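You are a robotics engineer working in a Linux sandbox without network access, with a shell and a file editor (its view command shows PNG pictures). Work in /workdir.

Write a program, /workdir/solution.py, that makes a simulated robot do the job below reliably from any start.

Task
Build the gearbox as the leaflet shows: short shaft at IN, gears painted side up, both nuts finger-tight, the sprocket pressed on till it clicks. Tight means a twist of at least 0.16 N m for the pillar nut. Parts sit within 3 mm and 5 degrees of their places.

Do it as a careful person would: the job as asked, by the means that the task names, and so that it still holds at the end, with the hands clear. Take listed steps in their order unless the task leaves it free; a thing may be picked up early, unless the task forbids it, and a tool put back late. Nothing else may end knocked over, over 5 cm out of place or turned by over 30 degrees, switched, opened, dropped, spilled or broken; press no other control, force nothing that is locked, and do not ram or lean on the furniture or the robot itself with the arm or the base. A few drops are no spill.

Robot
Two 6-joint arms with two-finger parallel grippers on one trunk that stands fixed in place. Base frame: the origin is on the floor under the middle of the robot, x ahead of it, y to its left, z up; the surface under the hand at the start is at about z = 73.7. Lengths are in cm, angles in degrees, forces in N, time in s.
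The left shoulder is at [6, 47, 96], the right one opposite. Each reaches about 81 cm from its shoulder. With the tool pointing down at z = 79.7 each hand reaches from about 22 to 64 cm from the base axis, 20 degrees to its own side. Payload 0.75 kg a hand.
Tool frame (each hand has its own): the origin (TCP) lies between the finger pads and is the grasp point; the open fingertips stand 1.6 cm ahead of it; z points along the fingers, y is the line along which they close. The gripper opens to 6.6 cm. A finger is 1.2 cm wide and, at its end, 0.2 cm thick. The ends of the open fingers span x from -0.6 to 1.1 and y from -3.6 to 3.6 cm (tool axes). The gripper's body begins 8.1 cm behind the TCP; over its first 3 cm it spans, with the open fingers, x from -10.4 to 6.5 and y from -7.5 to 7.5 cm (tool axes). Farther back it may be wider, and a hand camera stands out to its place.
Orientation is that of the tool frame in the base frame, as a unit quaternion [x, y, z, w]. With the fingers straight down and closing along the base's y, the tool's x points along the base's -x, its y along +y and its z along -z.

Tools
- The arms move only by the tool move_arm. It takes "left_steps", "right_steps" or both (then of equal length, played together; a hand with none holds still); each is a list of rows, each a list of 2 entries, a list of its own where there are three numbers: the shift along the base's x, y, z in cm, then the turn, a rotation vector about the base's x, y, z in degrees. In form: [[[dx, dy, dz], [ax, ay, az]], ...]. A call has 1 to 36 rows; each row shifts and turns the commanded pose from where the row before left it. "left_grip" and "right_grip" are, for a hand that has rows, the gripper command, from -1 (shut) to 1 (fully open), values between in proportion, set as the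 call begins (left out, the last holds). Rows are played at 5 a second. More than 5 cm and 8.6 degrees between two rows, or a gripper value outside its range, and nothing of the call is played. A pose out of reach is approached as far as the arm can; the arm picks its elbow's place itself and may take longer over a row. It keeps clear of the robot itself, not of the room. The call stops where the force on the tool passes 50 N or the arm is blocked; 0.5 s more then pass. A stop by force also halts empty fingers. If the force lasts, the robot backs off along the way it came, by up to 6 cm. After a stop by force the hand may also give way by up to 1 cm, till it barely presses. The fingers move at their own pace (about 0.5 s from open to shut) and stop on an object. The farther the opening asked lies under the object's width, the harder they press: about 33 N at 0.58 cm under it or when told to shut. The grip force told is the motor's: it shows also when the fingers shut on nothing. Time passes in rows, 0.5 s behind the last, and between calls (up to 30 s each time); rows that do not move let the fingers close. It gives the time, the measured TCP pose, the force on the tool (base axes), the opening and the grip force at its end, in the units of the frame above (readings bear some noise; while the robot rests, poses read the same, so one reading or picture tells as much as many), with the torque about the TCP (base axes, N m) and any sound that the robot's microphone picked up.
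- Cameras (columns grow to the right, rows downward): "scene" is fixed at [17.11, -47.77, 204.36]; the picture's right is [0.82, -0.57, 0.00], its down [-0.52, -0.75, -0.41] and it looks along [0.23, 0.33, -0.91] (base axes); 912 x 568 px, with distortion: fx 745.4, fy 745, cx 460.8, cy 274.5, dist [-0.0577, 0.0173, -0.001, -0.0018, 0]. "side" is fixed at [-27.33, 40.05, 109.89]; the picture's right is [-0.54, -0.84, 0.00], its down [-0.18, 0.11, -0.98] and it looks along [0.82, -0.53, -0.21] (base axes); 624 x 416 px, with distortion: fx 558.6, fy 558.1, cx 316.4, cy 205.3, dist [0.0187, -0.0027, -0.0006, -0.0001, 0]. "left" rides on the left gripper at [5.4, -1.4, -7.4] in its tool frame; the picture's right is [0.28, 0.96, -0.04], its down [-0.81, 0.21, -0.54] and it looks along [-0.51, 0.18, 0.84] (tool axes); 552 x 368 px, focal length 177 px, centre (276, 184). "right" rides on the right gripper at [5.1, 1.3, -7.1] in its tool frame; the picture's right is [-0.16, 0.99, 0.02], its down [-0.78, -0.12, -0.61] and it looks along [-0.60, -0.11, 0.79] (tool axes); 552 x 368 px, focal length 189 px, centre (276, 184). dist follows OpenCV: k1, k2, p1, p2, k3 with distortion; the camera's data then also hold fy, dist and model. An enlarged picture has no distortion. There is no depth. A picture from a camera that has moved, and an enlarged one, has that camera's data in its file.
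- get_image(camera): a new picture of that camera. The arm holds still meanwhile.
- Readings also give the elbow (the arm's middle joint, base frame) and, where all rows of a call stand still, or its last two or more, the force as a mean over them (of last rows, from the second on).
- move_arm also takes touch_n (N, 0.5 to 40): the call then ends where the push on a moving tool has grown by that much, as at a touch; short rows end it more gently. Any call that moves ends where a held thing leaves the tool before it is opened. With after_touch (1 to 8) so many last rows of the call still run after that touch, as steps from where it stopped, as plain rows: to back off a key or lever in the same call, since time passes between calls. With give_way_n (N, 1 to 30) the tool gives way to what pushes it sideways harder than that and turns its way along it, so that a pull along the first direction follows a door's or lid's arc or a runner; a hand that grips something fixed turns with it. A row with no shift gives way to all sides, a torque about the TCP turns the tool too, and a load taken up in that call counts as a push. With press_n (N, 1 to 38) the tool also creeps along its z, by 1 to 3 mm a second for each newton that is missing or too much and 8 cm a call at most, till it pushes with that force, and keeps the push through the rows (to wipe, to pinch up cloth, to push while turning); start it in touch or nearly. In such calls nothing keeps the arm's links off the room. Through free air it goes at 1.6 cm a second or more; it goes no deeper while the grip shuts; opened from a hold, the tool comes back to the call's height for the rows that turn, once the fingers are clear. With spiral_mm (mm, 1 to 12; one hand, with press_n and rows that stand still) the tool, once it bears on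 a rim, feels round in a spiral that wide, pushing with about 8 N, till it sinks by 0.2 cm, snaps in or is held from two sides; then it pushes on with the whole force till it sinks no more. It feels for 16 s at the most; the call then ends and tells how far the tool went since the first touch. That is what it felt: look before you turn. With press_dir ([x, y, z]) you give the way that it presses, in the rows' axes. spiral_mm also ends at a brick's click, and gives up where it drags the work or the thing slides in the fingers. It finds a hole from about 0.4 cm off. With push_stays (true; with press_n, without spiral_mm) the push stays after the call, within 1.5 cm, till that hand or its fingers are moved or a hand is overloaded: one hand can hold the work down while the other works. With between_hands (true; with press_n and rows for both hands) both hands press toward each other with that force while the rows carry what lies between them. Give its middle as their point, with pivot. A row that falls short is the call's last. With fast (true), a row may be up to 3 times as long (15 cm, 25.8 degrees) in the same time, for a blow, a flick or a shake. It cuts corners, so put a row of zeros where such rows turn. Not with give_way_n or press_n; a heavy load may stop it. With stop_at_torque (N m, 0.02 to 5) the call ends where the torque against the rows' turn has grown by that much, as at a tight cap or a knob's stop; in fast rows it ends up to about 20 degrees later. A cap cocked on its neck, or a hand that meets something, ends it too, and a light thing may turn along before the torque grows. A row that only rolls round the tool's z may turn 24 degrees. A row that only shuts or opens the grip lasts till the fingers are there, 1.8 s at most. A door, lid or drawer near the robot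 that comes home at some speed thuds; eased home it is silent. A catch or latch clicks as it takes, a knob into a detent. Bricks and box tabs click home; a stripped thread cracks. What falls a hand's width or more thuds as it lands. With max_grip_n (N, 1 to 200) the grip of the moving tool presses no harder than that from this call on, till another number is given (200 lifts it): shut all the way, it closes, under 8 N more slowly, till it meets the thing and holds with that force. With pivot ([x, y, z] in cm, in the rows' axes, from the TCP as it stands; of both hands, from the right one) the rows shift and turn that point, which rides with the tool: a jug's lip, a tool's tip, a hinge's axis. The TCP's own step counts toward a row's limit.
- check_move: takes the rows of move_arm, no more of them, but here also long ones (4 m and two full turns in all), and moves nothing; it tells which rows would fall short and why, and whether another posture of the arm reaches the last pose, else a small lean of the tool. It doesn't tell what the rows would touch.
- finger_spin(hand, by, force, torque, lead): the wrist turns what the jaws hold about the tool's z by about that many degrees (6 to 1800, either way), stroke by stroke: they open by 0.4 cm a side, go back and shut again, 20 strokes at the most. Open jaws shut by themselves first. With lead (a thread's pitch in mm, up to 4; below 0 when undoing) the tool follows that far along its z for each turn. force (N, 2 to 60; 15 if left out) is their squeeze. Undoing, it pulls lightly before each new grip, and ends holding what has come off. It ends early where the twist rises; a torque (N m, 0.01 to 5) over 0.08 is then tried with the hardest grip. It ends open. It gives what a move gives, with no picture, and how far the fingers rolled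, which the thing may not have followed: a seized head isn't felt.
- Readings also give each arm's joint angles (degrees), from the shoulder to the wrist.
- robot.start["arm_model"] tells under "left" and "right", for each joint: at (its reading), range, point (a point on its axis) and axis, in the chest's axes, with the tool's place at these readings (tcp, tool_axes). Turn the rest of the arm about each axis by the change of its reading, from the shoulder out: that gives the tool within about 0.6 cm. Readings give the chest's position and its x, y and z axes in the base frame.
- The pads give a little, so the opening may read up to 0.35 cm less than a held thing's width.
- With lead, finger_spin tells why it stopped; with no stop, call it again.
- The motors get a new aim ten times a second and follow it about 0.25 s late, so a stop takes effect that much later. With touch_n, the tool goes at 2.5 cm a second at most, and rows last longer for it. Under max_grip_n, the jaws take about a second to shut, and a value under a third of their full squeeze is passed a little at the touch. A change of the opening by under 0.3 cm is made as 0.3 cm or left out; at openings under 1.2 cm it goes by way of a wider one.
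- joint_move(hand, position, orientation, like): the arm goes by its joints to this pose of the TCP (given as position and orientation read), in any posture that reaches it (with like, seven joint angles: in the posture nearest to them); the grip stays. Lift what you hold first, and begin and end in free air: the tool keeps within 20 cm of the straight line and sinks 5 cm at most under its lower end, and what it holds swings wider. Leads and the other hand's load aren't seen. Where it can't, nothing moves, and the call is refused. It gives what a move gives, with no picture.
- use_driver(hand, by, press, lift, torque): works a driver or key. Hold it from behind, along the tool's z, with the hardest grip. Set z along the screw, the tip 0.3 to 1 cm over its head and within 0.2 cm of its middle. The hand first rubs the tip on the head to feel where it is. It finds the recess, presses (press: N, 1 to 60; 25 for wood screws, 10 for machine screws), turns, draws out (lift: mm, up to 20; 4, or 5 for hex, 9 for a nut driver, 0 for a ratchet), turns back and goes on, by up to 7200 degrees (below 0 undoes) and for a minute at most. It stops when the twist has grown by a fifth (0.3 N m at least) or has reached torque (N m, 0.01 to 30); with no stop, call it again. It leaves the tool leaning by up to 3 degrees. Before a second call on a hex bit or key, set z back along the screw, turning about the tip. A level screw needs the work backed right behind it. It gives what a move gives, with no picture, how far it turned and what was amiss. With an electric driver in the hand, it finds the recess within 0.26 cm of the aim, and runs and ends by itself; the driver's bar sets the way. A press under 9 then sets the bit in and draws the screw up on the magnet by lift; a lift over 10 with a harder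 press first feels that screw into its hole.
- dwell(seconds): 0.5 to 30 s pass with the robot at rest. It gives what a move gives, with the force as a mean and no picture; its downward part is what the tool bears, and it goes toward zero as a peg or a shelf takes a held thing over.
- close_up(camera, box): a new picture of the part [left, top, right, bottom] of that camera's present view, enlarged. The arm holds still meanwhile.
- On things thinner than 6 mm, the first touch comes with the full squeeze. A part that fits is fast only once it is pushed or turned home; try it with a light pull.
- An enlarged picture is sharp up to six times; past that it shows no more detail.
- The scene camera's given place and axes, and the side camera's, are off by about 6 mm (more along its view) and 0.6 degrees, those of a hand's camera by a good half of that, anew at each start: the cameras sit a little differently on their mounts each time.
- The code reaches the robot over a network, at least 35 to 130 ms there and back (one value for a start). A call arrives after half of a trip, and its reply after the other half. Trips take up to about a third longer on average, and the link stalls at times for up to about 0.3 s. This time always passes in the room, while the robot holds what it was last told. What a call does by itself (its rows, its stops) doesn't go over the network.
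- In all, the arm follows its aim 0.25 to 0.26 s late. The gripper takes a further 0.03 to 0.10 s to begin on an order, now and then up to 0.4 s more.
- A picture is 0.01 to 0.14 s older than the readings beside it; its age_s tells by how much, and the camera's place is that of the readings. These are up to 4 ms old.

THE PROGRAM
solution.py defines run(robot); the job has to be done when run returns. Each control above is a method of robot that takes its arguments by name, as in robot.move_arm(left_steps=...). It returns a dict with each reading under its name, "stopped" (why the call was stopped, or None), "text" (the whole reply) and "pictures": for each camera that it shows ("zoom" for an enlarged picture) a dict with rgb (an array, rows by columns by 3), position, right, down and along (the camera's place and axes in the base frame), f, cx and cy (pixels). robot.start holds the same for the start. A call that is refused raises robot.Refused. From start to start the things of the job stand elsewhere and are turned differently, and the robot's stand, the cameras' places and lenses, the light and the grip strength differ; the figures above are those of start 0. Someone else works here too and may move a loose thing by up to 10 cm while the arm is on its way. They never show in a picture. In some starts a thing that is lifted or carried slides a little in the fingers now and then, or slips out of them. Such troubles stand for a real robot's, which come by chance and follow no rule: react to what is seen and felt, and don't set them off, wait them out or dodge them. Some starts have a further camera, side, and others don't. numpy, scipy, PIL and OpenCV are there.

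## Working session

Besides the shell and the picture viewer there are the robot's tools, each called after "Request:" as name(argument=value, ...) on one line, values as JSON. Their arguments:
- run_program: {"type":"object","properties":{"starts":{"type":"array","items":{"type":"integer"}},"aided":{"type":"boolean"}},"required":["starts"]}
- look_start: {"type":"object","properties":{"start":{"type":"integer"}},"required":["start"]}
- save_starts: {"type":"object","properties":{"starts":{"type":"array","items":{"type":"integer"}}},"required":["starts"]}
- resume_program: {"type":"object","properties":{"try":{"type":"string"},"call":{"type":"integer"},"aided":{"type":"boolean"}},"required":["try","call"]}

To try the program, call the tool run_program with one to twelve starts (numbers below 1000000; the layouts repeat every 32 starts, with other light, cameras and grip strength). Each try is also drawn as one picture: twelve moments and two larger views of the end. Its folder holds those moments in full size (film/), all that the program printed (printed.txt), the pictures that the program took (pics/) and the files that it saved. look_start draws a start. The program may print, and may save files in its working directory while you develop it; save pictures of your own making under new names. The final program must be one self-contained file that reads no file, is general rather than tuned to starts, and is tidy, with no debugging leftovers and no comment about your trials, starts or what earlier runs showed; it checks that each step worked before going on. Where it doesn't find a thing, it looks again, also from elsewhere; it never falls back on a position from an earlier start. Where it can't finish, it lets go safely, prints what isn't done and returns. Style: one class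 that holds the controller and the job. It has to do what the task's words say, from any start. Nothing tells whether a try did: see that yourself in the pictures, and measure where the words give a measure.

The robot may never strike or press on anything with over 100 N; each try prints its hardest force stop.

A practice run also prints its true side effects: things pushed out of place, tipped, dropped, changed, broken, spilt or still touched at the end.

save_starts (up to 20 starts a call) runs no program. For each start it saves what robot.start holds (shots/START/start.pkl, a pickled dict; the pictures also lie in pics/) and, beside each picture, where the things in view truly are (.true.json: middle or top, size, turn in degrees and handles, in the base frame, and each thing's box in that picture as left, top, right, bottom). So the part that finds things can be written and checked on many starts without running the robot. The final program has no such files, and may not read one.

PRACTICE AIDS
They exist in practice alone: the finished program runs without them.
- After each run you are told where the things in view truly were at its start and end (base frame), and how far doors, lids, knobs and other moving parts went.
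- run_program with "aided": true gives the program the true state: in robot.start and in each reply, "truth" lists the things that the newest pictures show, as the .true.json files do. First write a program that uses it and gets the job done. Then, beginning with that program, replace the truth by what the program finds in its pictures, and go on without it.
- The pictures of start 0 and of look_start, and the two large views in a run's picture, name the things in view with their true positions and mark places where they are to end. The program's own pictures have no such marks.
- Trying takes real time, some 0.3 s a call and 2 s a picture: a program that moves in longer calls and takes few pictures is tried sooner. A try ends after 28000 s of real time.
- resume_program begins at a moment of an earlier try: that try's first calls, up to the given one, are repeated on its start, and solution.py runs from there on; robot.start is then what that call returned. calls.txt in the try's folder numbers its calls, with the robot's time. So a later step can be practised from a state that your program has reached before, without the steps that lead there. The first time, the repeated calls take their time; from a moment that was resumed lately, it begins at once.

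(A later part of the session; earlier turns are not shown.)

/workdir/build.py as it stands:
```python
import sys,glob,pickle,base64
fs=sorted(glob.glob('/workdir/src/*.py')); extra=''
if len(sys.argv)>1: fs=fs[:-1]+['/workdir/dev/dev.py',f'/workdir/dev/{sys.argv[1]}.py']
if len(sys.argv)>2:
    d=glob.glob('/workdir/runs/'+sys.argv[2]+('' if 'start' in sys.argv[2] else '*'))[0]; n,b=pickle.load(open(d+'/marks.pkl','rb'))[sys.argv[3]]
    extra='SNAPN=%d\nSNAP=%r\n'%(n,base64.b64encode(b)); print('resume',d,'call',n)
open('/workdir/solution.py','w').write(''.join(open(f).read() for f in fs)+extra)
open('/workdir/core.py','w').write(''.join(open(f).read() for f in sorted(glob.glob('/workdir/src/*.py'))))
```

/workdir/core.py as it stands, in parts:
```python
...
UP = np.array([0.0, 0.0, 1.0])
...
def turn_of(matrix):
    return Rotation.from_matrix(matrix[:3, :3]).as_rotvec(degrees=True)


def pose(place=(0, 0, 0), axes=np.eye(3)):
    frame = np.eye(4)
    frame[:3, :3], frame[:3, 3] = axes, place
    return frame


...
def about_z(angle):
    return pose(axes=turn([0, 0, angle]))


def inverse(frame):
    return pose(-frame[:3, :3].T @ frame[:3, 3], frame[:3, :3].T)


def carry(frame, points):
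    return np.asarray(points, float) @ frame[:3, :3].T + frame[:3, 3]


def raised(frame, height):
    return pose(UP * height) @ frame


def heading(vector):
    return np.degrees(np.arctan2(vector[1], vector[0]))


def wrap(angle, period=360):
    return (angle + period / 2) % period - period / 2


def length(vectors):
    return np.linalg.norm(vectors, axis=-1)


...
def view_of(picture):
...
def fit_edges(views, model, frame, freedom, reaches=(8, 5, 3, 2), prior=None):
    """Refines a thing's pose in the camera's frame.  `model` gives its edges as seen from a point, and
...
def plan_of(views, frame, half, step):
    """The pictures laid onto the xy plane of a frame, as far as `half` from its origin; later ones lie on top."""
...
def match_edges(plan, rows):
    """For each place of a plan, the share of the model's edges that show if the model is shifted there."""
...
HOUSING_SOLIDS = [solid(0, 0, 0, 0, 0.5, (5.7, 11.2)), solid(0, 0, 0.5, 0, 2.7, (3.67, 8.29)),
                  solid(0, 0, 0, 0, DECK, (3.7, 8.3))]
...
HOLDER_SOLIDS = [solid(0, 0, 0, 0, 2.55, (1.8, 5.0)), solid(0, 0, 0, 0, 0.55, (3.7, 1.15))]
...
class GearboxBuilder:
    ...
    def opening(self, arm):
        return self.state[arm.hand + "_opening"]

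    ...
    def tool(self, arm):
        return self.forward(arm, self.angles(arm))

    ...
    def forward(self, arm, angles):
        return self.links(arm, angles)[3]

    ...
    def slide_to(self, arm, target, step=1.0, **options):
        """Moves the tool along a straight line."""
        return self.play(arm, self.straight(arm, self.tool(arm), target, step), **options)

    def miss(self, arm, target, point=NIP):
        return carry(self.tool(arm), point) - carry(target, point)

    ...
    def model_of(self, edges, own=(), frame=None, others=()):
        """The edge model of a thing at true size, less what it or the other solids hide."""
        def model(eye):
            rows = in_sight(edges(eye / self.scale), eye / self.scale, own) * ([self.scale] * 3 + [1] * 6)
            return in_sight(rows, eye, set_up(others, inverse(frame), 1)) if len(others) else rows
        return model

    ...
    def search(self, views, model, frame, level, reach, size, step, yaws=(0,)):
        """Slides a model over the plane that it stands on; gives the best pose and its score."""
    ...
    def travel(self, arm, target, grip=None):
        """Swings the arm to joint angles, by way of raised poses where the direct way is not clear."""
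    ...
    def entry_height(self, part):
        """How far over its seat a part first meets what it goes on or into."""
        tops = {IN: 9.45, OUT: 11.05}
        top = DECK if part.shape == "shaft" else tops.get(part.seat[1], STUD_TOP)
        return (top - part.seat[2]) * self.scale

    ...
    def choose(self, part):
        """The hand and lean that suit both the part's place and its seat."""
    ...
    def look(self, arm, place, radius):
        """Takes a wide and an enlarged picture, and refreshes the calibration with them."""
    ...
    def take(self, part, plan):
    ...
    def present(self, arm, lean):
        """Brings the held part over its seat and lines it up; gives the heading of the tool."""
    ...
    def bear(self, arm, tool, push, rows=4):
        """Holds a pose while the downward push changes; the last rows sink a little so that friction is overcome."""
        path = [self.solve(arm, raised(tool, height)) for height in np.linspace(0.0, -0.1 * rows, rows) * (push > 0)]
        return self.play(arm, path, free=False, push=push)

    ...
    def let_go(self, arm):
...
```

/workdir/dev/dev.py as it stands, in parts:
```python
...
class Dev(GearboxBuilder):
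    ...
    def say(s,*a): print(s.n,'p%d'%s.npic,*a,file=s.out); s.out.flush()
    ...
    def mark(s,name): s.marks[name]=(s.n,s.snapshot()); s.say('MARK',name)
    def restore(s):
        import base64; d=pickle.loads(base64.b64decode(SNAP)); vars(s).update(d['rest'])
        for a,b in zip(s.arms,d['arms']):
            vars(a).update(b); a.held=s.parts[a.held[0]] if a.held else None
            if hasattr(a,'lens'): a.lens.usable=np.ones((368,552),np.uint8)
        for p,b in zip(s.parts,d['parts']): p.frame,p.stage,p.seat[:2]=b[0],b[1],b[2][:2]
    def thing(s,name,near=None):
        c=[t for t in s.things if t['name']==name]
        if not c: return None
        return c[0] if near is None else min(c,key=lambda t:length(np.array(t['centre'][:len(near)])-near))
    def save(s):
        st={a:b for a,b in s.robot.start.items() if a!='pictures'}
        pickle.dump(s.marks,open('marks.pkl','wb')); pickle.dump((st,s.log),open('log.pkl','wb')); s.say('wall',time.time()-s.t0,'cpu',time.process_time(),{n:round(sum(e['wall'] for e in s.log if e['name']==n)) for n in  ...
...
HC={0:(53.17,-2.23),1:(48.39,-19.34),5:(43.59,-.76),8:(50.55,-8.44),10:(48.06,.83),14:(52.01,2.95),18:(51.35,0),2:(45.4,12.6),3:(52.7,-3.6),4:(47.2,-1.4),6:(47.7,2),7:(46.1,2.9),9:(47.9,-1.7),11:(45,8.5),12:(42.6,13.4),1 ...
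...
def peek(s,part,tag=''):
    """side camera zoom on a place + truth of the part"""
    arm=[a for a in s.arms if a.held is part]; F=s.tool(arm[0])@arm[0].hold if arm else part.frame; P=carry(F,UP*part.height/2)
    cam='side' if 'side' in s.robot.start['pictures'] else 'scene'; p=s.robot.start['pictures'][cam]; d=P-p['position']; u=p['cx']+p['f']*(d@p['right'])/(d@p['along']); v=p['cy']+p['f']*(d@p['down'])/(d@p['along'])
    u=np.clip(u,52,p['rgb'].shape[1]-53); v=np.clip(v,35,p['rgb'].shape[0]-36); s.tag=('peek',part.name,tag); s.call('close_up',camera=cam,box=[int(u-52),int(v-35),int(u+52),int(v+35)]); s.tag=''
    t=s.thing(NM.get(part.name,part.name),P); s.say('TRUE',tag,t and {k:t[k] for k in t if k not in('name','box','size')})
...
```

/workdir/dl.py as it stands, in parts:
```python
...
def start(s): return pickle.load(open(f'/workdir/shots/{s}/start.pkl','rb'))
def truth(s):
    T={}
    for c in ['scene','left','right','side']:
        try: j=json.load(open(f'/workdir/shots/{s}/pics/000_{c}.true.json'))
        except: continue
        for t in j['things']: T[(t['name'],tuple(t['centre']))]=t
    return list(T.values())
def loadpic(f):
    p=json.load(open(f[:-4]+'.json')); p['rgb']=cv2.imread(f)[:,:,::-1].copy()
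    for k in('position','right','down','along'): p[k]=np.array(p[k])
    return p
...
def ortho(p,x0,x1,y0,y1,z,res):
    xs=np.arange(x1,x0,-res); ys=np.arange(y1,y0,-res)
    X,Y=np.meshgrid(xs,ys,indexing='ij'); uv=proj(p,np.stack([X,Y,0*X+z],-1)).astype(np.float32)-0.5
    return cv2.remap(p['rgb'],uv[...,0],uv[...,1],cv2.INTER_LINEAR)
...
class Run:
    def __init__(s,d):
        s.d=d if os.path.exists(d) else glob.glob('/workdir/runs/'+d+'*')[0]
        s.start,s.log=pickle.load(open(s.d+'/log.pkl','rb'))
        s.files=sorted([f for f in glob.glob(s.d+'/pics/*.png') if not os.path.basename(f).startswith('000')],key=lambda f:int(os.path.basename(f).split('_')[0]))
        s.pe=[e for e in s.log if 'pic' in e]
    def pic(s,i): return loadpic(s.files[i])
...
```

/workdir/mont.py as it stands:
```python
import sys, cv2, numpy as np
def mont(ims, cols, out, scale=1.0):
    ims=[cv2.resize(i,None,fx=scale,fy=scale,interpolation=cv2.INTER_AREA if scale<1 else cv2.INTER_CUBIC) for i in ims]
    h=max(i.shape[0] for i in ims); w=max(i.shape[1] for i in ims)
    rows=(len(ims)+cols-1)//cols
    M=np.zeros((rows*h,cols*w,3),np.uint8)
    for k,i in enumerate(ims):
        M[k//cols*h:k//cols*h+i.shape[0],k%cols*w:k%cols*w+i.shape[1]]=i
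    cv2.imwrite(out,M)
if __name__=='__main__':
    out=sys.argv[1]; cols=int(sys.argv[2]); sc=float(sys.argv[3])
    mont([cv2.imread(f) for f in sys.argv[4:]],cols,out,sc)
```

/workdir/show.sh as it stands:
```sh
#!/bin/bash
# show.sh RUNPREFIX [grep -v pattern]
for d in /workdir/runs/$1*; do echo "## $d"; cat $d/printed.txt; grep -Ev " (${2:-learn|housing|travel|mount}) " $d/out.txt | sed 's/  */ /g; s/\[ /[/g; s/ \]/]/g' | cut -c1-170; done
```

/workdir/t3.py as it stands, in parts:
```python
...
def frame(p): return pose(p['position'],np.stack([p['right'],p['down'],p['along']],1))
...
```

```bash
cd /workdir
cat > dev/spr1.py <<'E'
def run(robot):
    x=Dev(robot); x.restore()
    try:
        a=x.arms[0]; x.slide_to(a,raised(x.tool(a),5))
        p=x.parts[13]; o=x.choose(p); x.say('=====',p.name,o.arm.hand,o.lean,o.t,o.f); cur=o.arm
        for a in x.arms:
            if a is not cur: x.travel(a,np.array([-10,15,90,30,50,100.]))
        x.take(p,o); x.peek(p,'taken'); seated=x.present(cur,o.lean); x.mark('over'); x.peek(p,'over')
        e=x.entry_height(p); a=cur
        def rep(tag):
            n=x.thing('chain sprocket'); x.say(tag,x.miss(a,seated,a.hold[:3,3]),turn_of(inverse(seated)@x.tool(a)),x.state[a.hand+'_contact_force'],x.opening(a),n and (n['centre'],n['yaw'],n['tilt'],n['foot_top_z'][0]))
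        x.slide_to(cur,raised(seated,e-1.0),0.25,free=False); rep('in'); x.peek(p,'in'); x.mark('in')
        for push in (4,8,12,16,20,24,28,32):
            m=x.miss(a,seated,a.hold[:3,3]); r=x.bear(a,raised(seated,m[2]),push); rep(push)
            if 'click' in r['text']: break
        x.peek(p,'pressed')
        m=x.miss(a,seated,a.hold[:3,3]); x.bear(a,raised(seated,max(0,m[2])),0); rep('off')
        x.let_go(a); x.peek(p,'left'); x.look(a,p.frame[:3,3],3); x.mark('end')
    except Exception: traceback.print_exc()
    x.save()
E
python3 build.py spr1 017_start10 end
```

```text
resume /workdir/runs/017_start10 call 459
```

Request:
resume_program(try="017_start10", call=459, aided=true)

```text
start 10: the program ran to its end; ended at 766 s after 55 calls; force stops 1, the hardest at 50 N; side effects: none; picture: runs/019_start10/film.png
truly, at the start (base frame, cm): short shaft middle [54.6, 22.9, 78.9], turned -89.0 degrees; long shaft middle [54.7, 17.3, 79.7], turned -89.0 degrees; small red gear middle [37.8, 4.1, 75.0], turned 8.0 degrees; large red gear middle [47.0, -23.3, 75.0], turned -142.0 degrees; large yellow gear middle [47.4, -13.2, 75.0], turned -22.0 degrees; small yellow gear middle [56.4, 11.3, 75.0], turned -5.0 degrees; small blue gear middle [43.3, 24.4, 75.0], turned 42.0 degrees; large blue gear middle [39.4, -10.0, 75.0], turned -132.0 degrees; ball bearing middle [56.9, -9.6, 75.0], turned -3.0 degrees; ball bearing middle [42.6, 17.9, 75.0], turned 72.0 degrees; bearing plate middle [31.1, 5.3, 74.9], turned -105.0 degrees; pillar nut middle [37.0, 24.6, 75.0], turned 59.0 degrees; pillar nut middle [58.3, -20.1, 75.0], turned -178.0 degrees; chain sprocket middle [29.6, -32.1, 75.1], turned -38.0 degrees; oil pipe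 middle [34.0, -38.5, 77.4], turned -89.0 degrees; tappet bucket middle [40.7, -35.7, 75.6], turned -37.0 degrees
truly, at the end (base frame, cm): short shaft middle [48.0, 3.5, 79.5], turned -102.0 degrees; long shaft middle [48.1, -0.7, 80.3], turned -90.0 degrees; small red gear middle [48.0, 3.5, 78.5], turned 11.0 degrees; large red gear middle [48.1, -0.7, 78.5], turned -157.0 degrees; large yellow gear middle [48.0, 3.5, 79.9], turned -41.0 degrees; small yellow gear middle [48.1, -0.7, 79.9], turned -34.0 degrees; small blue gear middle [48.0, 3.5, 81.3], turned 70.0 degrees; large blue gear middle [31.7, -11.0, 75.0], turned -132.0 degrees; ball bearing middle [48.0, 3.5, 82.7], turned 99.0 degrees; bearing plate middle [48.1, 1.4, 83.2], turned -89.0 degrees; pillar nut middle [47.9, 8.8, 84.5], turned -88.0 degrees; pillar nut middle [58.3, -20.1, 75.0], turned -178.0 degrees; chain sprocket middle [48.1, -0.7, 84.7], turned -137.0 degrees; gearbox leaflet middle [73.1, -7.0, 86.7], turned -83.0 degrees; tappet bucket middle [54.8, -30.7, 75.6], turned -141.0 degrees; tappet bucket middle [40.7, -35.7, 75.6], turned -37.0 degrees
```

```bash
cd /workdir; ./show.sh 019 "learn|MARK"
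```

```text
## /workdir/runs/019_start10
464 p4 ===== sprocket right 30 0.23920292582608005 0.6159762795901594
464 p4 travel left 1 4.8 54
466 p4 travel right 1 8.9 25
469 p6 housing right 0.00 0 [0. 0. 0.] [0. 0. 0.]
469 p6 spot sprocket 0.81 0.79 142 [29.24 -32.46 74.35] [-0.36 -0.36 0.27]
472 p8 housing right 0.00 0 [0. 0. 0.] [0. 0. 0.]
472 p8 spot sprocket 0.78 0.79 133 [29.18 -32.5 74.35] [-0.06 -0.04 -0.]
479 p8 at grasp [-0.12 0.14 0.14] [0.47 0.35 -0.51 0.17 0.93 1.]
480 p8 gripped 2.4 2.487172596792698
483 p10 hold 0.55 200 [0.06 -0.22 0.16] [-1.94 0.86 0.16] sd [0.85 0.84] mid [29.76 -33.15 77.58] tilt [-2.33 1.14]
483 p10 housing right 0.00 0 [0. 0. 0.] [0. 0. 0.]
485 p11 TRUE taken {'centre': [29.9, -32.5, 88.7], 'yaw': -38.0, 'tilt': 0, 'foot_top_z': [87.9, 89.4]}
485 p11 travel right 2 2.8 38
490 p13 hold 0.58 197 [0.01 -0. -0.03] [3.62 -0.14 -0.72] sd [0.56 0.9] mid [48.19 -1.47 87.1] tilt [-1.46 -3.45]
490 p13 housing right 0.90 185 [0. -0.02 0.09] [0.06 -0.07 -0.01]
490 p13 over [0.19 -0.15 0.03] [-0.26 0.82 -0.12 0.32 -0.14 -0.67]
493 p15 hold 0.67 196 [-0.01 0. 0.01] [-1.17 1.93 0.1] sd [0.68 0.95] mid [48.05 -1.49 86.08] tilt [2.43 0.28]
493 p15 housing right 0.93 151 [-0.03 -0.03 0.06] [0. -0. 0.04]
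493 p15 over [0.01 -0.22 -0.13] [-0.39 0.74 0.18 0.56 -0.25 -0.94]
495 p15 lined [0.09 -0.03 0.27] [-0.02 0.07 -0.]
496 p16 TRUE over {'centre': [48.2, -0.7, 86.1], 'yaw': -135.0, 'tilt': 3, 'foot_top_z': [85.2, 87.0]}
497 p16 in [0.04 0.02 0.57] [-0.21 0.39 0.09] [1.0, 1.9, 2.9] 2.4 ([48.2, -0.6, 84.9], -135.0, 3, 84.1)
498 p17 TRUE in {'centre': [48.2, -0.6, 84.9], 'yaw': -135.0, 'tilt': 3, 'foot_top_z': [84.1, 85.8]}
499 p17 4 [-0.1 0.16 0.46] [-0.08 0.47 -0.05] [-0.7, -1.4, 10.2] 2.4 ([48.0, -0.5, 84.9], -135.0, 3, 84.0)
500 p17 8 [-0.02 0.16 0.39] [-0.1 0.31 -0.05] [-4.0, -4.7, 16.3] 2.4 ([48.1, -0.5, 84.8], -136.0, 2, 84.0)
501 p17 12 [0.05 0.15 0.32] [-0.21 0.16 -0.34] [-0.4, -0.1, 22.7] 2.4 ([48.1, -0.5, 84.8], -135.0, 2, 84.0)
502 p17 REPLY None ['heard: snap']
502 p17 16 [0.01 0.1 0.17] [-0.13 -0.1 -0.41] [-1.6, -1.5, 28.0] 2.4 ([48.1, -0.6, 84.7], -135.0, 3, 83.8)
503 p17 20 [-0.04 0.08 0.15] [-0.07 -0.19 -0.4] [-7.8, -6.5, 34.0] 2.4 ([48.0, -0.6, 84.7], -135.0, 2, 83.8)
504 p17 24 [-0.1 0.06 0.13] [0.01 -0.32 -0.4] [-11.5, -10.5, 40.2] 2.4 ([48.0, -0.6, 84.7], -135.0, 2, 83.8)
505 p17 28 [-0.14 0.02 0.11] [0.19 -0.66 -0.61] [-5.8, -5.4, 45.5] 2.4 ([47.9, -0.7, 84.7], -135.0, 2, 83.8)
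506 p17 REPLY stopped in row 4 (right hand): the force on the tool passed its limit at 50 N (the readings are from after the stop); the commanded pose is now the measured
506 p17 32 [-0.17 0.02 0.24] [0.18 -0.66 -0.6] [-4.9, -5.5, 2.2] 2.4 ([47.9, -0.6, 84.7], -135.0, 2, 83.9)
507 p18 TRUE pressed {'centre': [47.9, -0.6, 84.7], 'yaw': -135.0, 'tilt': 2, 'foot_top_z': [83.9, 85.6]}
508 p18 off [-0.23 0.05 0.38] [-0.05 -0.23 0.11] [8.0, 7.9, -8.0] 2.4 ([47.9, -0.6, 84.8], -137.0, 2, 84.0)
512 p19 TRUE left {'centre': [48.1, -0.7, 84.7], 'yaw': -137.0, 'tilt': 0, 'foot_top_z': [84.0, 85.5]}
514 p21 housing right 0.87 157 [-0.01 0.01 0.06] [0.03 -0.13 0.07]
514 p21 wall 106.4915041923523 cpu 3.682991439 {'close_up': 5, 'move_arm': 94, 'get_image': 3}
```

```bash
cd /workdir
python3 -c "
from dl import *
r=Run('019_start10')
mont([r.pic(i)['rgb'][:,:,::-1] for i in (7,9,14,15,18,20)],3,'tmp/a.png',1)
"
```

```text
(no output)
```

View /workdir/tmp/a.png

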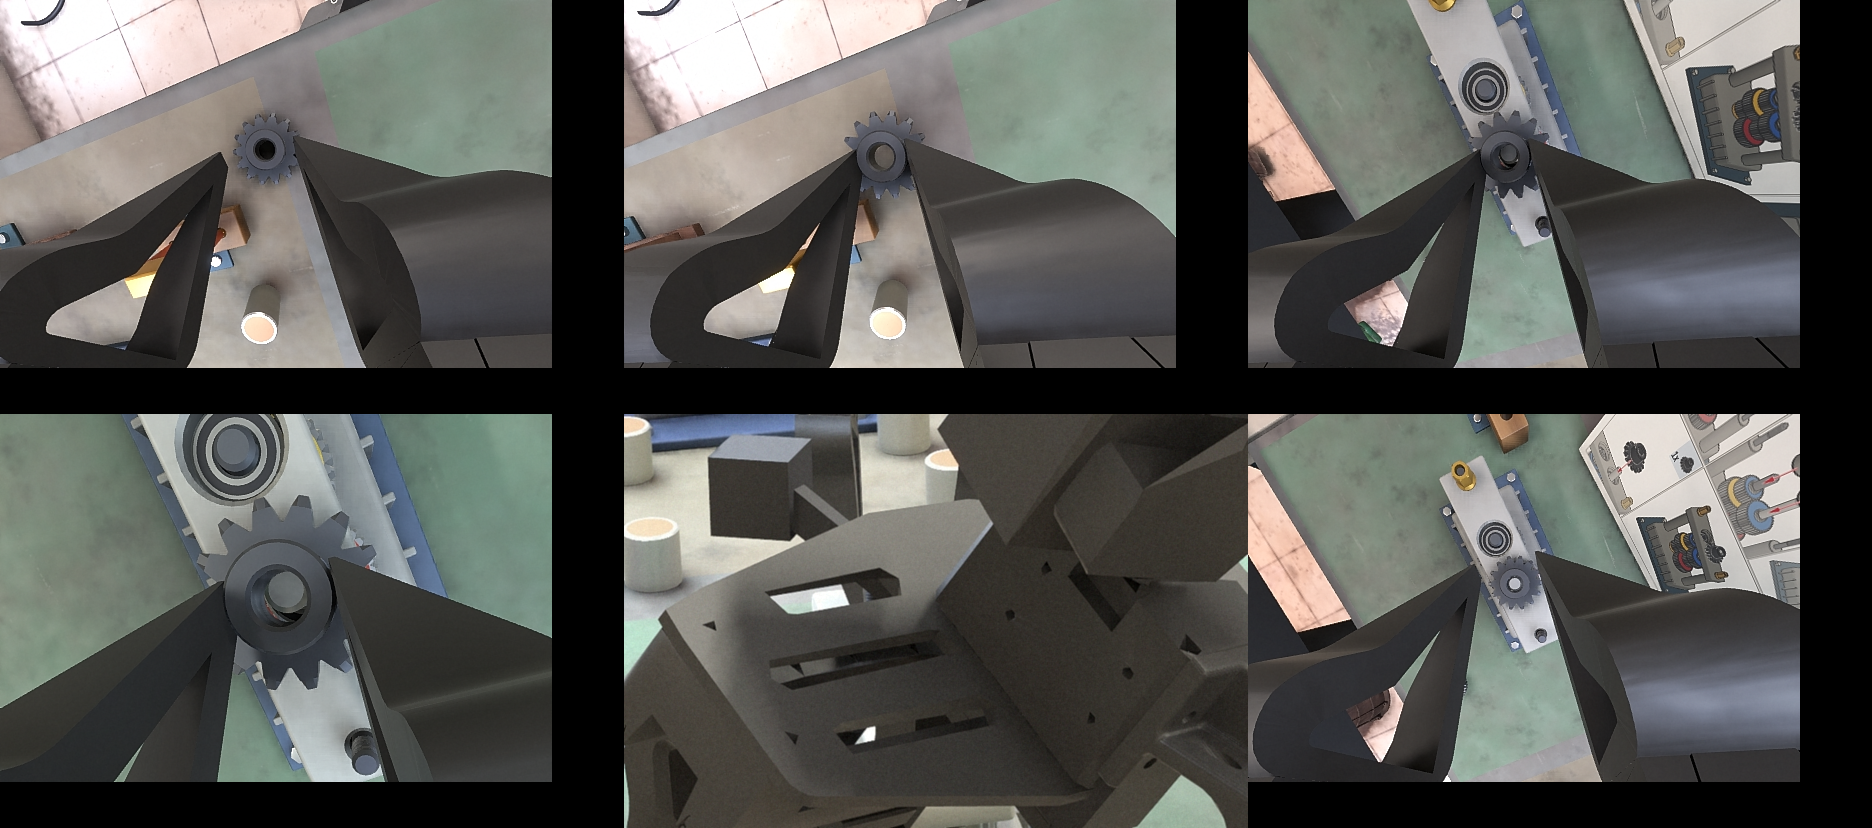

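```bash
cd /workdir && sed -i "s|        s.pe=\[e for e in s.log if 'pic' in e\]|        s.pe=[e for e in s.log if 'pic' in e]; s.files=s.files[-len(s.pe):]|" dl.py && sed -n 1,25p dev/collect.py | cut -c1-260 && python3 -c "
from dl import *
ims=[ortho(start(s)['pictures']['scene'],15,90,-85,48,74,0.15)[:,:,::-1] for s in (0,1,2,4,10,13)]
mont(ims,2,'tmp/a.png',1)
names={}
for s in range(20):
    for t in truth(s): names.setdefault(t['name'],[]).append(t)
for k,v in names.items(): print(k,len(v),v[0]['size'],np.min([t['centre'] for t in v],0),np.max([t['centre'] for t in v],0))
"
```

```text
def run(robot):
    x=Dev(robot); T=[t for t in robot.start['truth'] if any(k in t['name'] for k in('t shaft','g shaft','red g','low g','blue g','bearing','pillar nut','sprock'))]
    try:
        PARK=np.array([88,-25,115,0,90,0.])
        for a in x.arms.values(): x.swing_to(a,PARK); x.say(x.angles(a))
        x.tag='scene'; p=x.call('get_image',camera='scene')['pictures']['scene']
        G=np.mgrid[22:70:1.,-52:44:1.,75:76].reshape(3,-1).T-p['position']; z=G@p['along']
        uv=np.stack([p['cx']+p['f']*(G@p['right'])/z,p['cy']+p['f']*(G@p['down'])/z],1)
        for u in np.linspace(0,912-304,4):
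            for v in np.linspace(0,568-189,4):
                if ((abs(uv[:,0]-u-152)<125)&(abs(uv[:,1]-v-94)<80)).any(): x.call('close_up',camera='scene',box=[int(u),int(v),int(u)+304,int(v)+189])
        sh=[t for t in T if 'shaft' in t['name']]; c=np.mean([t['centre'] for t in sh],0); yaw=sh[0]['yaw']+90; zt=sh[0]['foot_top_z'][0]-.4
        H=c-turn([0,0,yaw])@[7,18.5,0]
        def view(a,P,hd,al,tag,zooms):
            while 1:
                tool=pose(P)@lean(hd,al)@pose([0,0,-1.2]); q=x.solve(a,tool)
                if q is not None and q[2]>32: break
                al+=3
                if al>55: return
            if abs(q[5])>172 or q[4]<12 or q[4]>124: x.say('skip',tag,q); return
            x.swing_to(a,q); e1=x.reading(a)[:3,3]-tool[:3,3]; x.slide_to(a,tool); x.say(tag,al,e1,x.reading(a)[:3,3]-tool[:3,3],a.bias)
            x.tag=tag; p=x.call('get_image',camera=a.hand)['pictures'][a.hand]
            d=np.array([P[0],P[1],zt+1])-p['position']; u=276+p['f']*(d@p['right'])/(d@p['along']); v=184+p['f']*(d@p['down'])/(d@p['along'])
            for k in zooms:
                w,h=276/k,184/k; uu=np.clip(u,w,552-w); vv=np.clip(v,h,368-h)
short shaft 20 [1.8, 1.8, 8.0] [46.1 -5.4 77.6] [63.6 36.5 79.3]
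long shaft 20 [1.8, 1.8, 9.5] [47.3  0.  78.4] [62.4 31.3 80.1]
small red gear 20 [2.9, 2.9, 1.3] [ 26.1 -40.2  73.9] [58.8 31.2 75.6]
large red gear 20 [5.0, 5.0, 1.3] [ 29.3 -38.2  73.9] [58.5 22.8 75.6]
large yellow gear 20 [4.7, 4.7, 1.3] [ 29.2 -33.4  73.9] [61.6 27.3 75.6]
small yellow gear 20 [3.1, 3.1, 1.3] [ 29.4 -34.3  73.9] [59.2 21.6 75.6]
small blue gear 20 [3.2, 3.2, 1.3] [ 30.3 -22.5  73.9] [62.2 35.5 75.6]
large blue gear 20 [4.6, 4.6, 1.3] [ 24.8 -36.   73.9] [63.5 24.3 75.6]
ball bearing 40 [2.6, 2.6, 1.2] [ 25.5 -46.4  73.8] [63.5 33.4 75.5]
bearing plate 20 [16.2, 4.0, 1.1] [25.4 -9.5 73.8] [57.7 25.3 75.5]
pillar nut 40 [1.6, 1.6, 1.3] [ 27.9 -35.8  73.9] [66.3 27.4 75.6]
chain sprocket 20 [4.3, 4.3, 1.4] [ 29.6 -34.3  73.9] [56.8 36.5 75.6]
oil pipe 17 [4.4, 1.1, 5.4] [ 25.  -54.3  76.6] [ 43.1 -26.5  78.2]
tappet bucket 17 [2.6, 2.6, 2.7] [ 34.5 -50.1  74.5] [ 52.6 -19.4  76.3]Traceback (most recent call last):
  File "<string>", line 8, in <module>
    for k,v in names.items(): print(k,len(v),v[0]['size'],np.min([t['centre'] for t in v],0),np.max([t['centre'] for t in v],0))
                                             ~~~~^^^^^^^^
KeyError: 'size'
```

View /workdir/tmp/a.png

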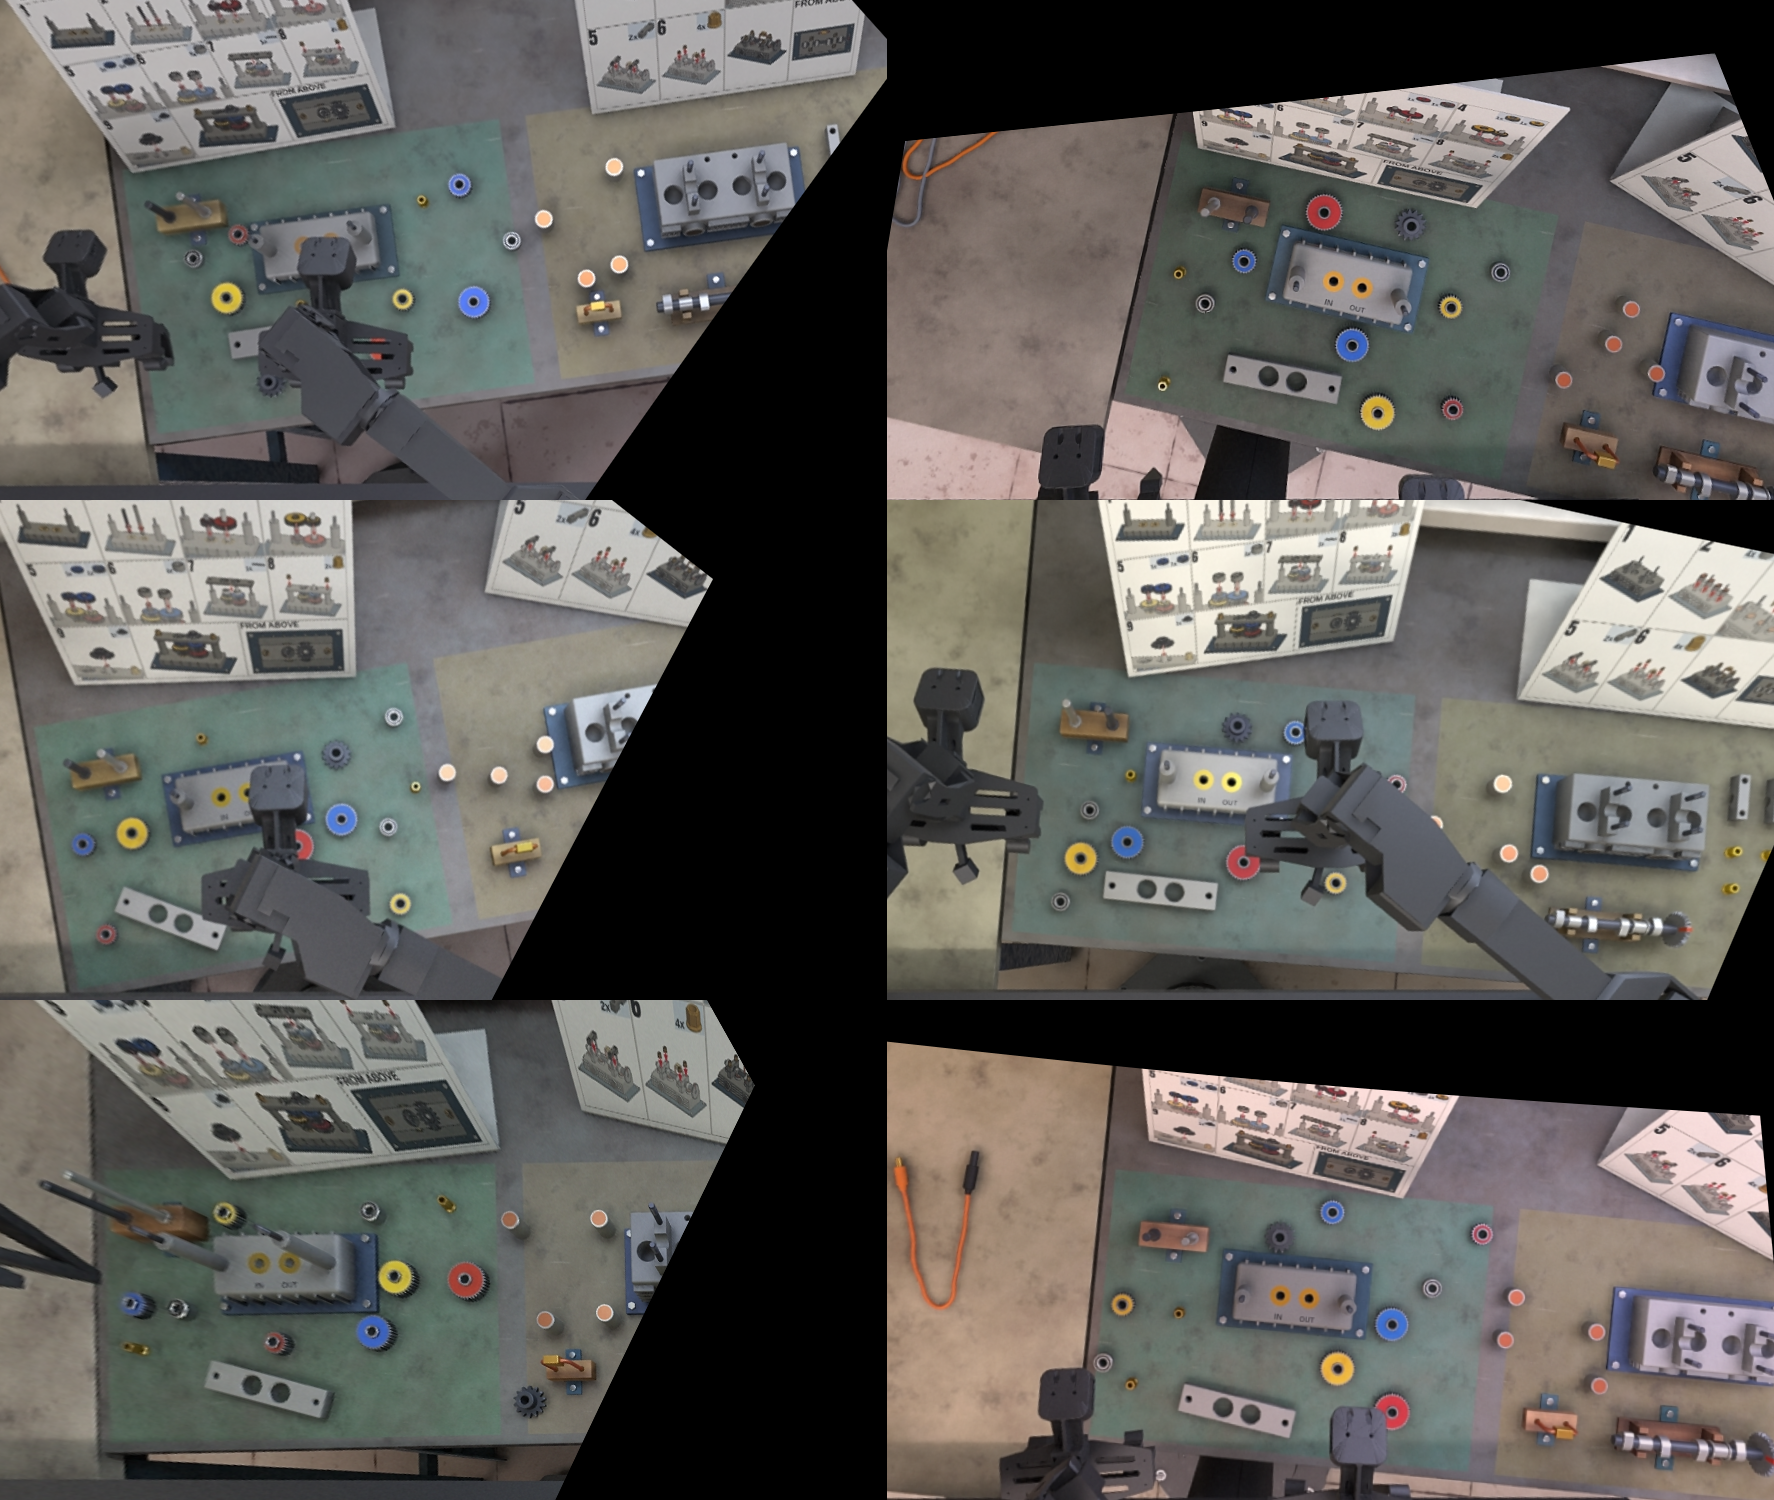

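```bash
cd /workdir && cat > t20.py <<'E'
from dl import *
import core; from core import *
exec(open('dev/dev.py').read().split('HC=')[1].split('\n')[0].join(['HC=','']))
P=[];B=[];L=[]
for s in range(20):
    T=truth(s); sh=[t for t in T if 'shaft' in t['name'] and 'cam' not in t['name']]; H=inverse(pose([*HC[s],74])@about_z(sh[0]['yaw']+90))
    for t in T:
        c=carry(H,t['centre'])
        if 'leaflet' in t['name']: L.append((s,t['name'],c.round(1),wrap(t['yaw']-sh[0]['yaw']),t.get('size'),t.get('tilt')))
        elif any(k in t['name'] for k in('red g','low g','blue g','bearing','pillar nut','sprock')): P.append(c)
        elif 'shaft' not in t['name']: B.append((t['name'],c))
P=np.array(P); print(np.sort(P[:,0])[[0,1,2,3,-4,-3,-2,-1]],np.sort(P[:,1])[[0,1,2,3,4,5,6,7,8,-4,-3,-2,-1]])
for n in {b[0] for b in B}: c=np.array([b[1] for b in B if b[0]==n]); print(n,len(c),c.min(0),c.max(0))
for l in L[:8]: print(l)
r=Run('019_start10'); e=[e for e in r.log if e['name']=='move_arm'][0]
print(np.sum([x[0] for x in e['args']['left_steps']],0), np.array(e['state']['left_position'])-r.start['left_position'])
E
python3 t20.py; ls runs/008_start1/pics | head -20
```

```text
[-20.85 -20.37 -20.2  -19.97  13.43  13.53  13.55  15.66] [-37.25 -32.6  -31.54 -31.41 -29.58 -29.49 -28.69 -28.48 -28.41  27.13  27.3   27.54  27.98]
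orange plug lead 1 [ 8.72 52.38  0.  ] [ 8.72 52.38  0.  ]
tappet bucket 17 [-12.41 -39.63   0.5 ] [ -1.   -30.52   2.3 ]
oil pipe 17 [-16.29 -41.08   2.6 ] [-13.38 -38.49   4.2 ]
(5, 'gearbox leaflet', array([24.3,  3.7, 12.2]), -2.0, [38.9, 17.8, 24.6], 0)
(8, 'gearbox leaflet', array([ 18.7, -10.9,  13.3]), -3.0, [42.4, 19.4, 26.8], 0)
[-0.05 -0.34  6.14] [ 0.07 -0.1   5.67]
000_left.json
000_left.png
000_right.json
000_right.png
000_scene.json
000_scene.png
000_side.json
000_side.png
005_scene.json
005_scene.png
006_zoom.json
006_zoom.png
007_zoom.json
007_zoom.png
008_zoom.json
008_zoom.png
009_zoom.json
009_zoom.png
010_zoom.json
010_zoom.png
```

```bash
cd /workdir
cat > t21.py <<'E'
from dl import *
import core,time,sys; from core import *
class R: pass
def load(d):
    r=Run(d); R.start=dict(r.start,pictures={c:loadpic(r.d+f'/pics/000_{c}.png') for c in('left','right','scene')}); g=GearboxBuilder(R)
    idx=[i for i,e in enumerate(r.pe) if e['args'].get('camera')=='scene']; return r,g,[view_of(r.pic(i)) for i in idx[1:]],r.pe[idx[0]]['truth']
NM={'bearing':'ball bearing','plate':'bearing plate','nut':'pillar nut','sprocket':'chain sprocket'}
if __name__=='__main__':
  for d in ['007_start0']+['008_start%d'%k for k in(1,5,8,10,14,18)]:
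    r,g,views,T=load('/workdir/runs/'+d); cam=views[0].frame; t=time.time()
    m=g.model_of(housing_edges,HOUSING_SOLIDS)
    res=[g.search(views,m,inverse(cam)@pose([x,y,74]),2.7,15,12.5,0.25,np.arange(-24,25,3)) for x in(48,) for y in(-20,0,20)]
    F,sc=max(res,key=lambda r:r[1]); F,sc2=g.search(views,m,F,2.7,2,12.5,0.15,np.arange(-3,4,1))
    fit=fit_edges(views,m,F,[1,1,5,.001,.001,5],(5,4,3,2)); H=cam@fit.frame
    print(d,len(views),[round(float(r[1]),2) for r in res],'%.2f %.2f'%(sc2,fit.support),(cam@F)[:3,3],H[:3,3],heading(H[:3,0]),time.time()-t); H=cam@F
    mh=g.model_of(holder_edges,HOLDER_SOLIDS)
    res=[g.search(views,mh,F@pose([0,y,0]),2.5,18,6,0.15,(-4,0,4)) for y in(-20,20)]; print('  holder',[(round(float(s),2),(inverse(F)@f)[:2,3]) for f,s in res])
    out={}
    for x in np.arange(-16,17,16)-2:
      for y in np.arange(-40,25,16):
        plan=plan_of(views,F@pose([x,y,1.2]),11,0.08); inner=(abs(plan.grid)<=8).all(-1)
        for p in [g.parts[i] for i in(2,3,4,5,6,7,8,11,13)]:
            model=g.model_of(p.edges,p.solids); S=0
            for yaw in np.arange(0,p.period or 1,5):
                rows=model(carry(about_z(-yaw),plan.eye+UP*1.2)); rows=np.hstack([carry(about_z(yaw),rows[:,:3])-UP*1.2,carry(about_z(yaw),rows[:,3:6]),rows[:,6:]])
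                S=np.maximum(S,match_edges(plan,rows))
            pk=(S==ndimage.maximum_filter(S,21))&inner&(S>.25)
            out.setdefault(p.name,[]).extend((float(s),carry(H,q+[x,y,0])) for s,q in zip(S[pk],plan.grid[pk]))
    for n,c in out.items():
        c.sort(key=lambda c:-c[0]); f=lambda q:([t['name'] for t in T if length(q[:2]-t['centre'][:2])<2.6]+['-'])[0]
        print('  ',n,[('%.2f'%s,'OK' if f(q)==NM.get(n,n) else f(q)) for s,q in c[:4]])
    print(time.time()-t)
E
python3 t21.py 2>&1 | sed "s/'//g; s/ gear//g"
```

```text
007_start0 13 [0.27, 0.62, 0.27] 0.68 0.90 [52.5  -0.75 74.  ] [53.33  0.31 71.28] 7.706632770360541 3.6326050758361816
  holder [(0.17, array([-7.65, -5.45])), (0.63, array([ 6.75, 18.65]))]
   small red [(0.89, OK), (0.85, small yellow), (0.55, large yellow), (0.52, -)]
   large red [(0.94, OK), (0.72, large yellow), (0.50, small yellow), (0.47, small red)]
   large yellow [(0.93, large red), (0.93, OK), (0.52, small yellow), (0.46, small red)]
   small yellow [(0.95, OK), (0.78, small red), (0.68, -), (0.67, -)]
   small blue [(0.94, OK), (0.53, large blue), (0.38, pillar nut), (0.37, pillar nut)]
   large blue [(0.94, OK), (0.54, small blue), (0.38, pillar nut), (0.37, pillar nut)]
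   bearing [(0.93, OK), (0.92, OK), (0.77, small red), (0.74, small blue)]
   nut [(0.95, OK), (0.93, OK), (0.52, large blue), (0.49, small yellow)]
   sprocket [(0.73, OK), (0.40, small blue), (0.38, ball bearing), (0.38, small yellow)]
15.198023319244385
008_start1 12 [0.52, 0.21, 0.12] 0.48 0.83 [ 48.25 -21.    74.  ] [ 49.43 -20.64  77.83] -12.782078990765466 3.4736030101776123
  holder [(0.2, array([-7.05, -5.  ])), (0.47, array([ 7.35, 18.65]))]
   small red [(0.93, OK), (0.62, small yellow), (0.54, large red), (0.53, large yellow)]
   large red [(0.95, large yellow), (0.94, OK), (0.53, small yellow), (0.53, small red)]
   large yellow [(0.95, OK), (0.58, large red), (0.54, small yellow), (0.52, small red)]
   small yellow [(0.97, OK), (0.91, small red), (0.73, -), (0.72, -)]
   small blue [(0.95, OK), (0.53, large blue), (0.36, pillar nut), (0.31, -)]
   large blue [(0.94, OK), (0.53, small blue), (0.36, pillar nut), (0.32, -)]
   bearing [(0.97, OK), (0.91, OK), (0.80, small red), (0.71, small yellow)]
   nut [(0.93, OK), (0.88, OK), (0.42, large blue), (0.42, small blue)]
   sprocket [(0.77, OK), (0.38, small blue), (0.38, small yellow), (0.35, ball bearing)]
13.58300518989563
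008_start5 12 [0.31, 0.58, 0.27] 0.59 0.89 [44.65 -1.4  74.  ] [44.46 -1.6  77.22] 0.06497197865029636 3.612377166748047
  holder [(0.23, array([-11.7 , -15.65])), (0.57, array([ 7.2 , 18.65]))]
   small red [(0.97, OK), (0.68, small yellow), (0.54, large red), (0.52, large yellow)]
   large red [(0.97, OK), (0.93, large yellow), (0.54, small red), (0.53, small yellow)]
   large yellow [(0.95, OK), (0.69, large red), (0.53, small yellow), (0.53, small red)]
   small yellow [(0.96, OK), (0.85, small red), (0.74, -), (0.72, -)]
   small blue [(0.93, OK), (0.54, large blue), (0.34, pillar nut), (0.32, pillar nut)]
   large blue [(0.97, OK), (0.52, small blue), (0.34, pillar nut), (0.33, -)]
   bearing [(0.97, OK), (0.96, OK), (0.72, small red), (0.68, small yellow)]
   nut [(0.91, OK), (0.87, OK), (0.47, -), (0.44, large blue)]
   sprocket [(0.72, OK), (0.42, -), (0.39, ball bearing), (0.38, ball bearing)]
13.590559720993042
008_start8 15 [0.61, 0.66, 0.2] 0.81 0.80 [50. -9. 74.] [50.09 -8.99 73.11] -10.434703339132344 3.5532033443450928
  holder [(0.3, array([ 10.8, -24.2])), (0.83, array([ 6.75, 18.5 ]))]
   small red [(0.96, OK), (0.91, small yellow), (0.54, large yellow), (0.53, large red)]
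   large red [(0.96, OK), (0.75, large yellow), (0.54, small yellow), (0.53, small red)]
   large yellow [(0.98, OK), (0.92, large red), (0.54, small yellow), (0.52, small red)]
   small yellow [(0.97, OK), (0.80, small red), (0.75, -), (0.75, -)]
   small blue [(0.95, OK), (0.53, large blue), (0.37, ball bearing), (0.33, -)]
   large blue [(0.96, OK), (0.52, small blue), (0.33, ball bearing), (0.28, pillar nut)]
   bearing [(0.97, OK), (0.96, OK), (0.78, small yellow), (0.77, small red)]
   nut [(0.92, OK), (0.88, OK), (0.52, large blue), (0.50, small blue)]
   sprocket [(0.83, OK), (0.42, -), (0.39, -), (0.38, ball bearing)]
14.286503076553345
008_start10 10 [0.24, 0.57, 0.33] 0.56 0.88 [48.89  2.91 74.  ] [46.96 -1.42 77.25] 1.067477938223394 3.2556135654449463
  holder [(0.26, array([ -2.55, -13.85])), (0.32, array([ 7.5 , 18.95]))]
   small red [(0.72, OK), (0.57, small yellow), (0.48, large red), (0.44, -)]
   large red [(0.86, OK), (0.83, large yellow), (0.45, small red), (0.40, small yellow)]
   large yellow [(0.86, OK), (0.56, large red), (0.44, small yellow), (0.43, small red)]
   small yellow [(0.76, OK), (0.74, small red), (0.51, -), (0.48, -)]
   small blue [(0.74, OK), (0.46, large blue), (0.33, pillar nut), (0.29, -)]
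   large blue [(0.84, OK), (0.42, small blue), (0.33, pillar nut), (0.28, pillar nut)]
   bearing [(0.89, OK), (0.86, OK), (0.63, small red), (0.56, large yellow)]
   nut [(0.69, OK), (0.59, OK), (0.39, large yellow), (0.36, -)]
   sprocket [(0.56, small yellow), (0.52, OK), (0.51, small red), (0.48, small blue)]
13.117570638656616
008_start14 13 [0.19, 0.64, 0.27] 0.69 0.78 [53.72  2.35 74.  ] [53.24  2.79 75.8 ] -12.550344708663118 3.4527981281280518
  holder [(0.24, array([  2.7, -23. ])), (0.6, array([ 6.75, 18.8 ]))]
   small red [(0.95, OK), (0.73, small yellow), (0.53, large red), (0.53, large yellow)]
   large red [(0.96, OK), (0.83, large yellow), (0.53, small red), (0.53, small yellow)]
   large yellow [(0.97, OK), (0.76, large red), (0.54, small yellow), (0.52, small red)]
   small yellow [(0.97, OK), (0.78, small red), (0.73, -), (0.73, -)]
   small blue [(0.94, OK), (0.53, large blue), (0.33, small yellow), (0.33, tappet bucket)]
   large blue [(0.96, OK), (0.53, small blue), (0.27, pillar nut), (0.26, chain sprocket)]
   bearing [(0.97, OK), (0.95, OK), (0.75, small yellow), (0.71, small red)]
   nut [(0.92, OK), (0.87, OK), (0.48, large blue), (0.45, small blue)]
   sprocket [(0.76, OK), (0.39, ball bearing), (0.37, small blue), (0.36, small yellow)]
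13.739815711975098
008_start18 13 [0.21, 0.56, 0.2] 0.55 0.92 [51.85 -0.47 74.  ] [52.98 -1.77 69.79] -11.192041669265679 3.9982964992523193
  holder [(0.25, array([ -8.4 , -23.75])), (0.53, array([ 7.35, 18.2 ]))]
   small red [(0.91, small yellow), (0.90, OK), (0.88, small yellow), (0.51, -)]
   large red [(0.84, OK), (0.52, large yellow), (0.50, small yellow), (0.49, small red)]
   large yellow [(0.92, OK), (0.87, large red), (0.51, small yellow), (0.49, small yellow)]
   small yellow [(0.93, OK), (0.91, OK), (0.71, -), (0.70, -)]
   small blue [(0.93, OK), (0.50, large blue), (0.37, tappet bucket), (0.37, -)]
   large blue [(0.91, OK), (0.52, small blue), (0.36, -), (0.36, tappet bucket)]
   bearing [(0.88, OK), (0.85, OK), (0.75, small red), (0.74, small blue)]
   nut [(0.93, OK), (0.88, OK), (0.49, small blue), (0.47, small yellow)]
   sprocket [(0.76, OK), (0.37, ball bearing), (0.37, ball bearing), (0.36, small blue)]
12.462507486343384
```

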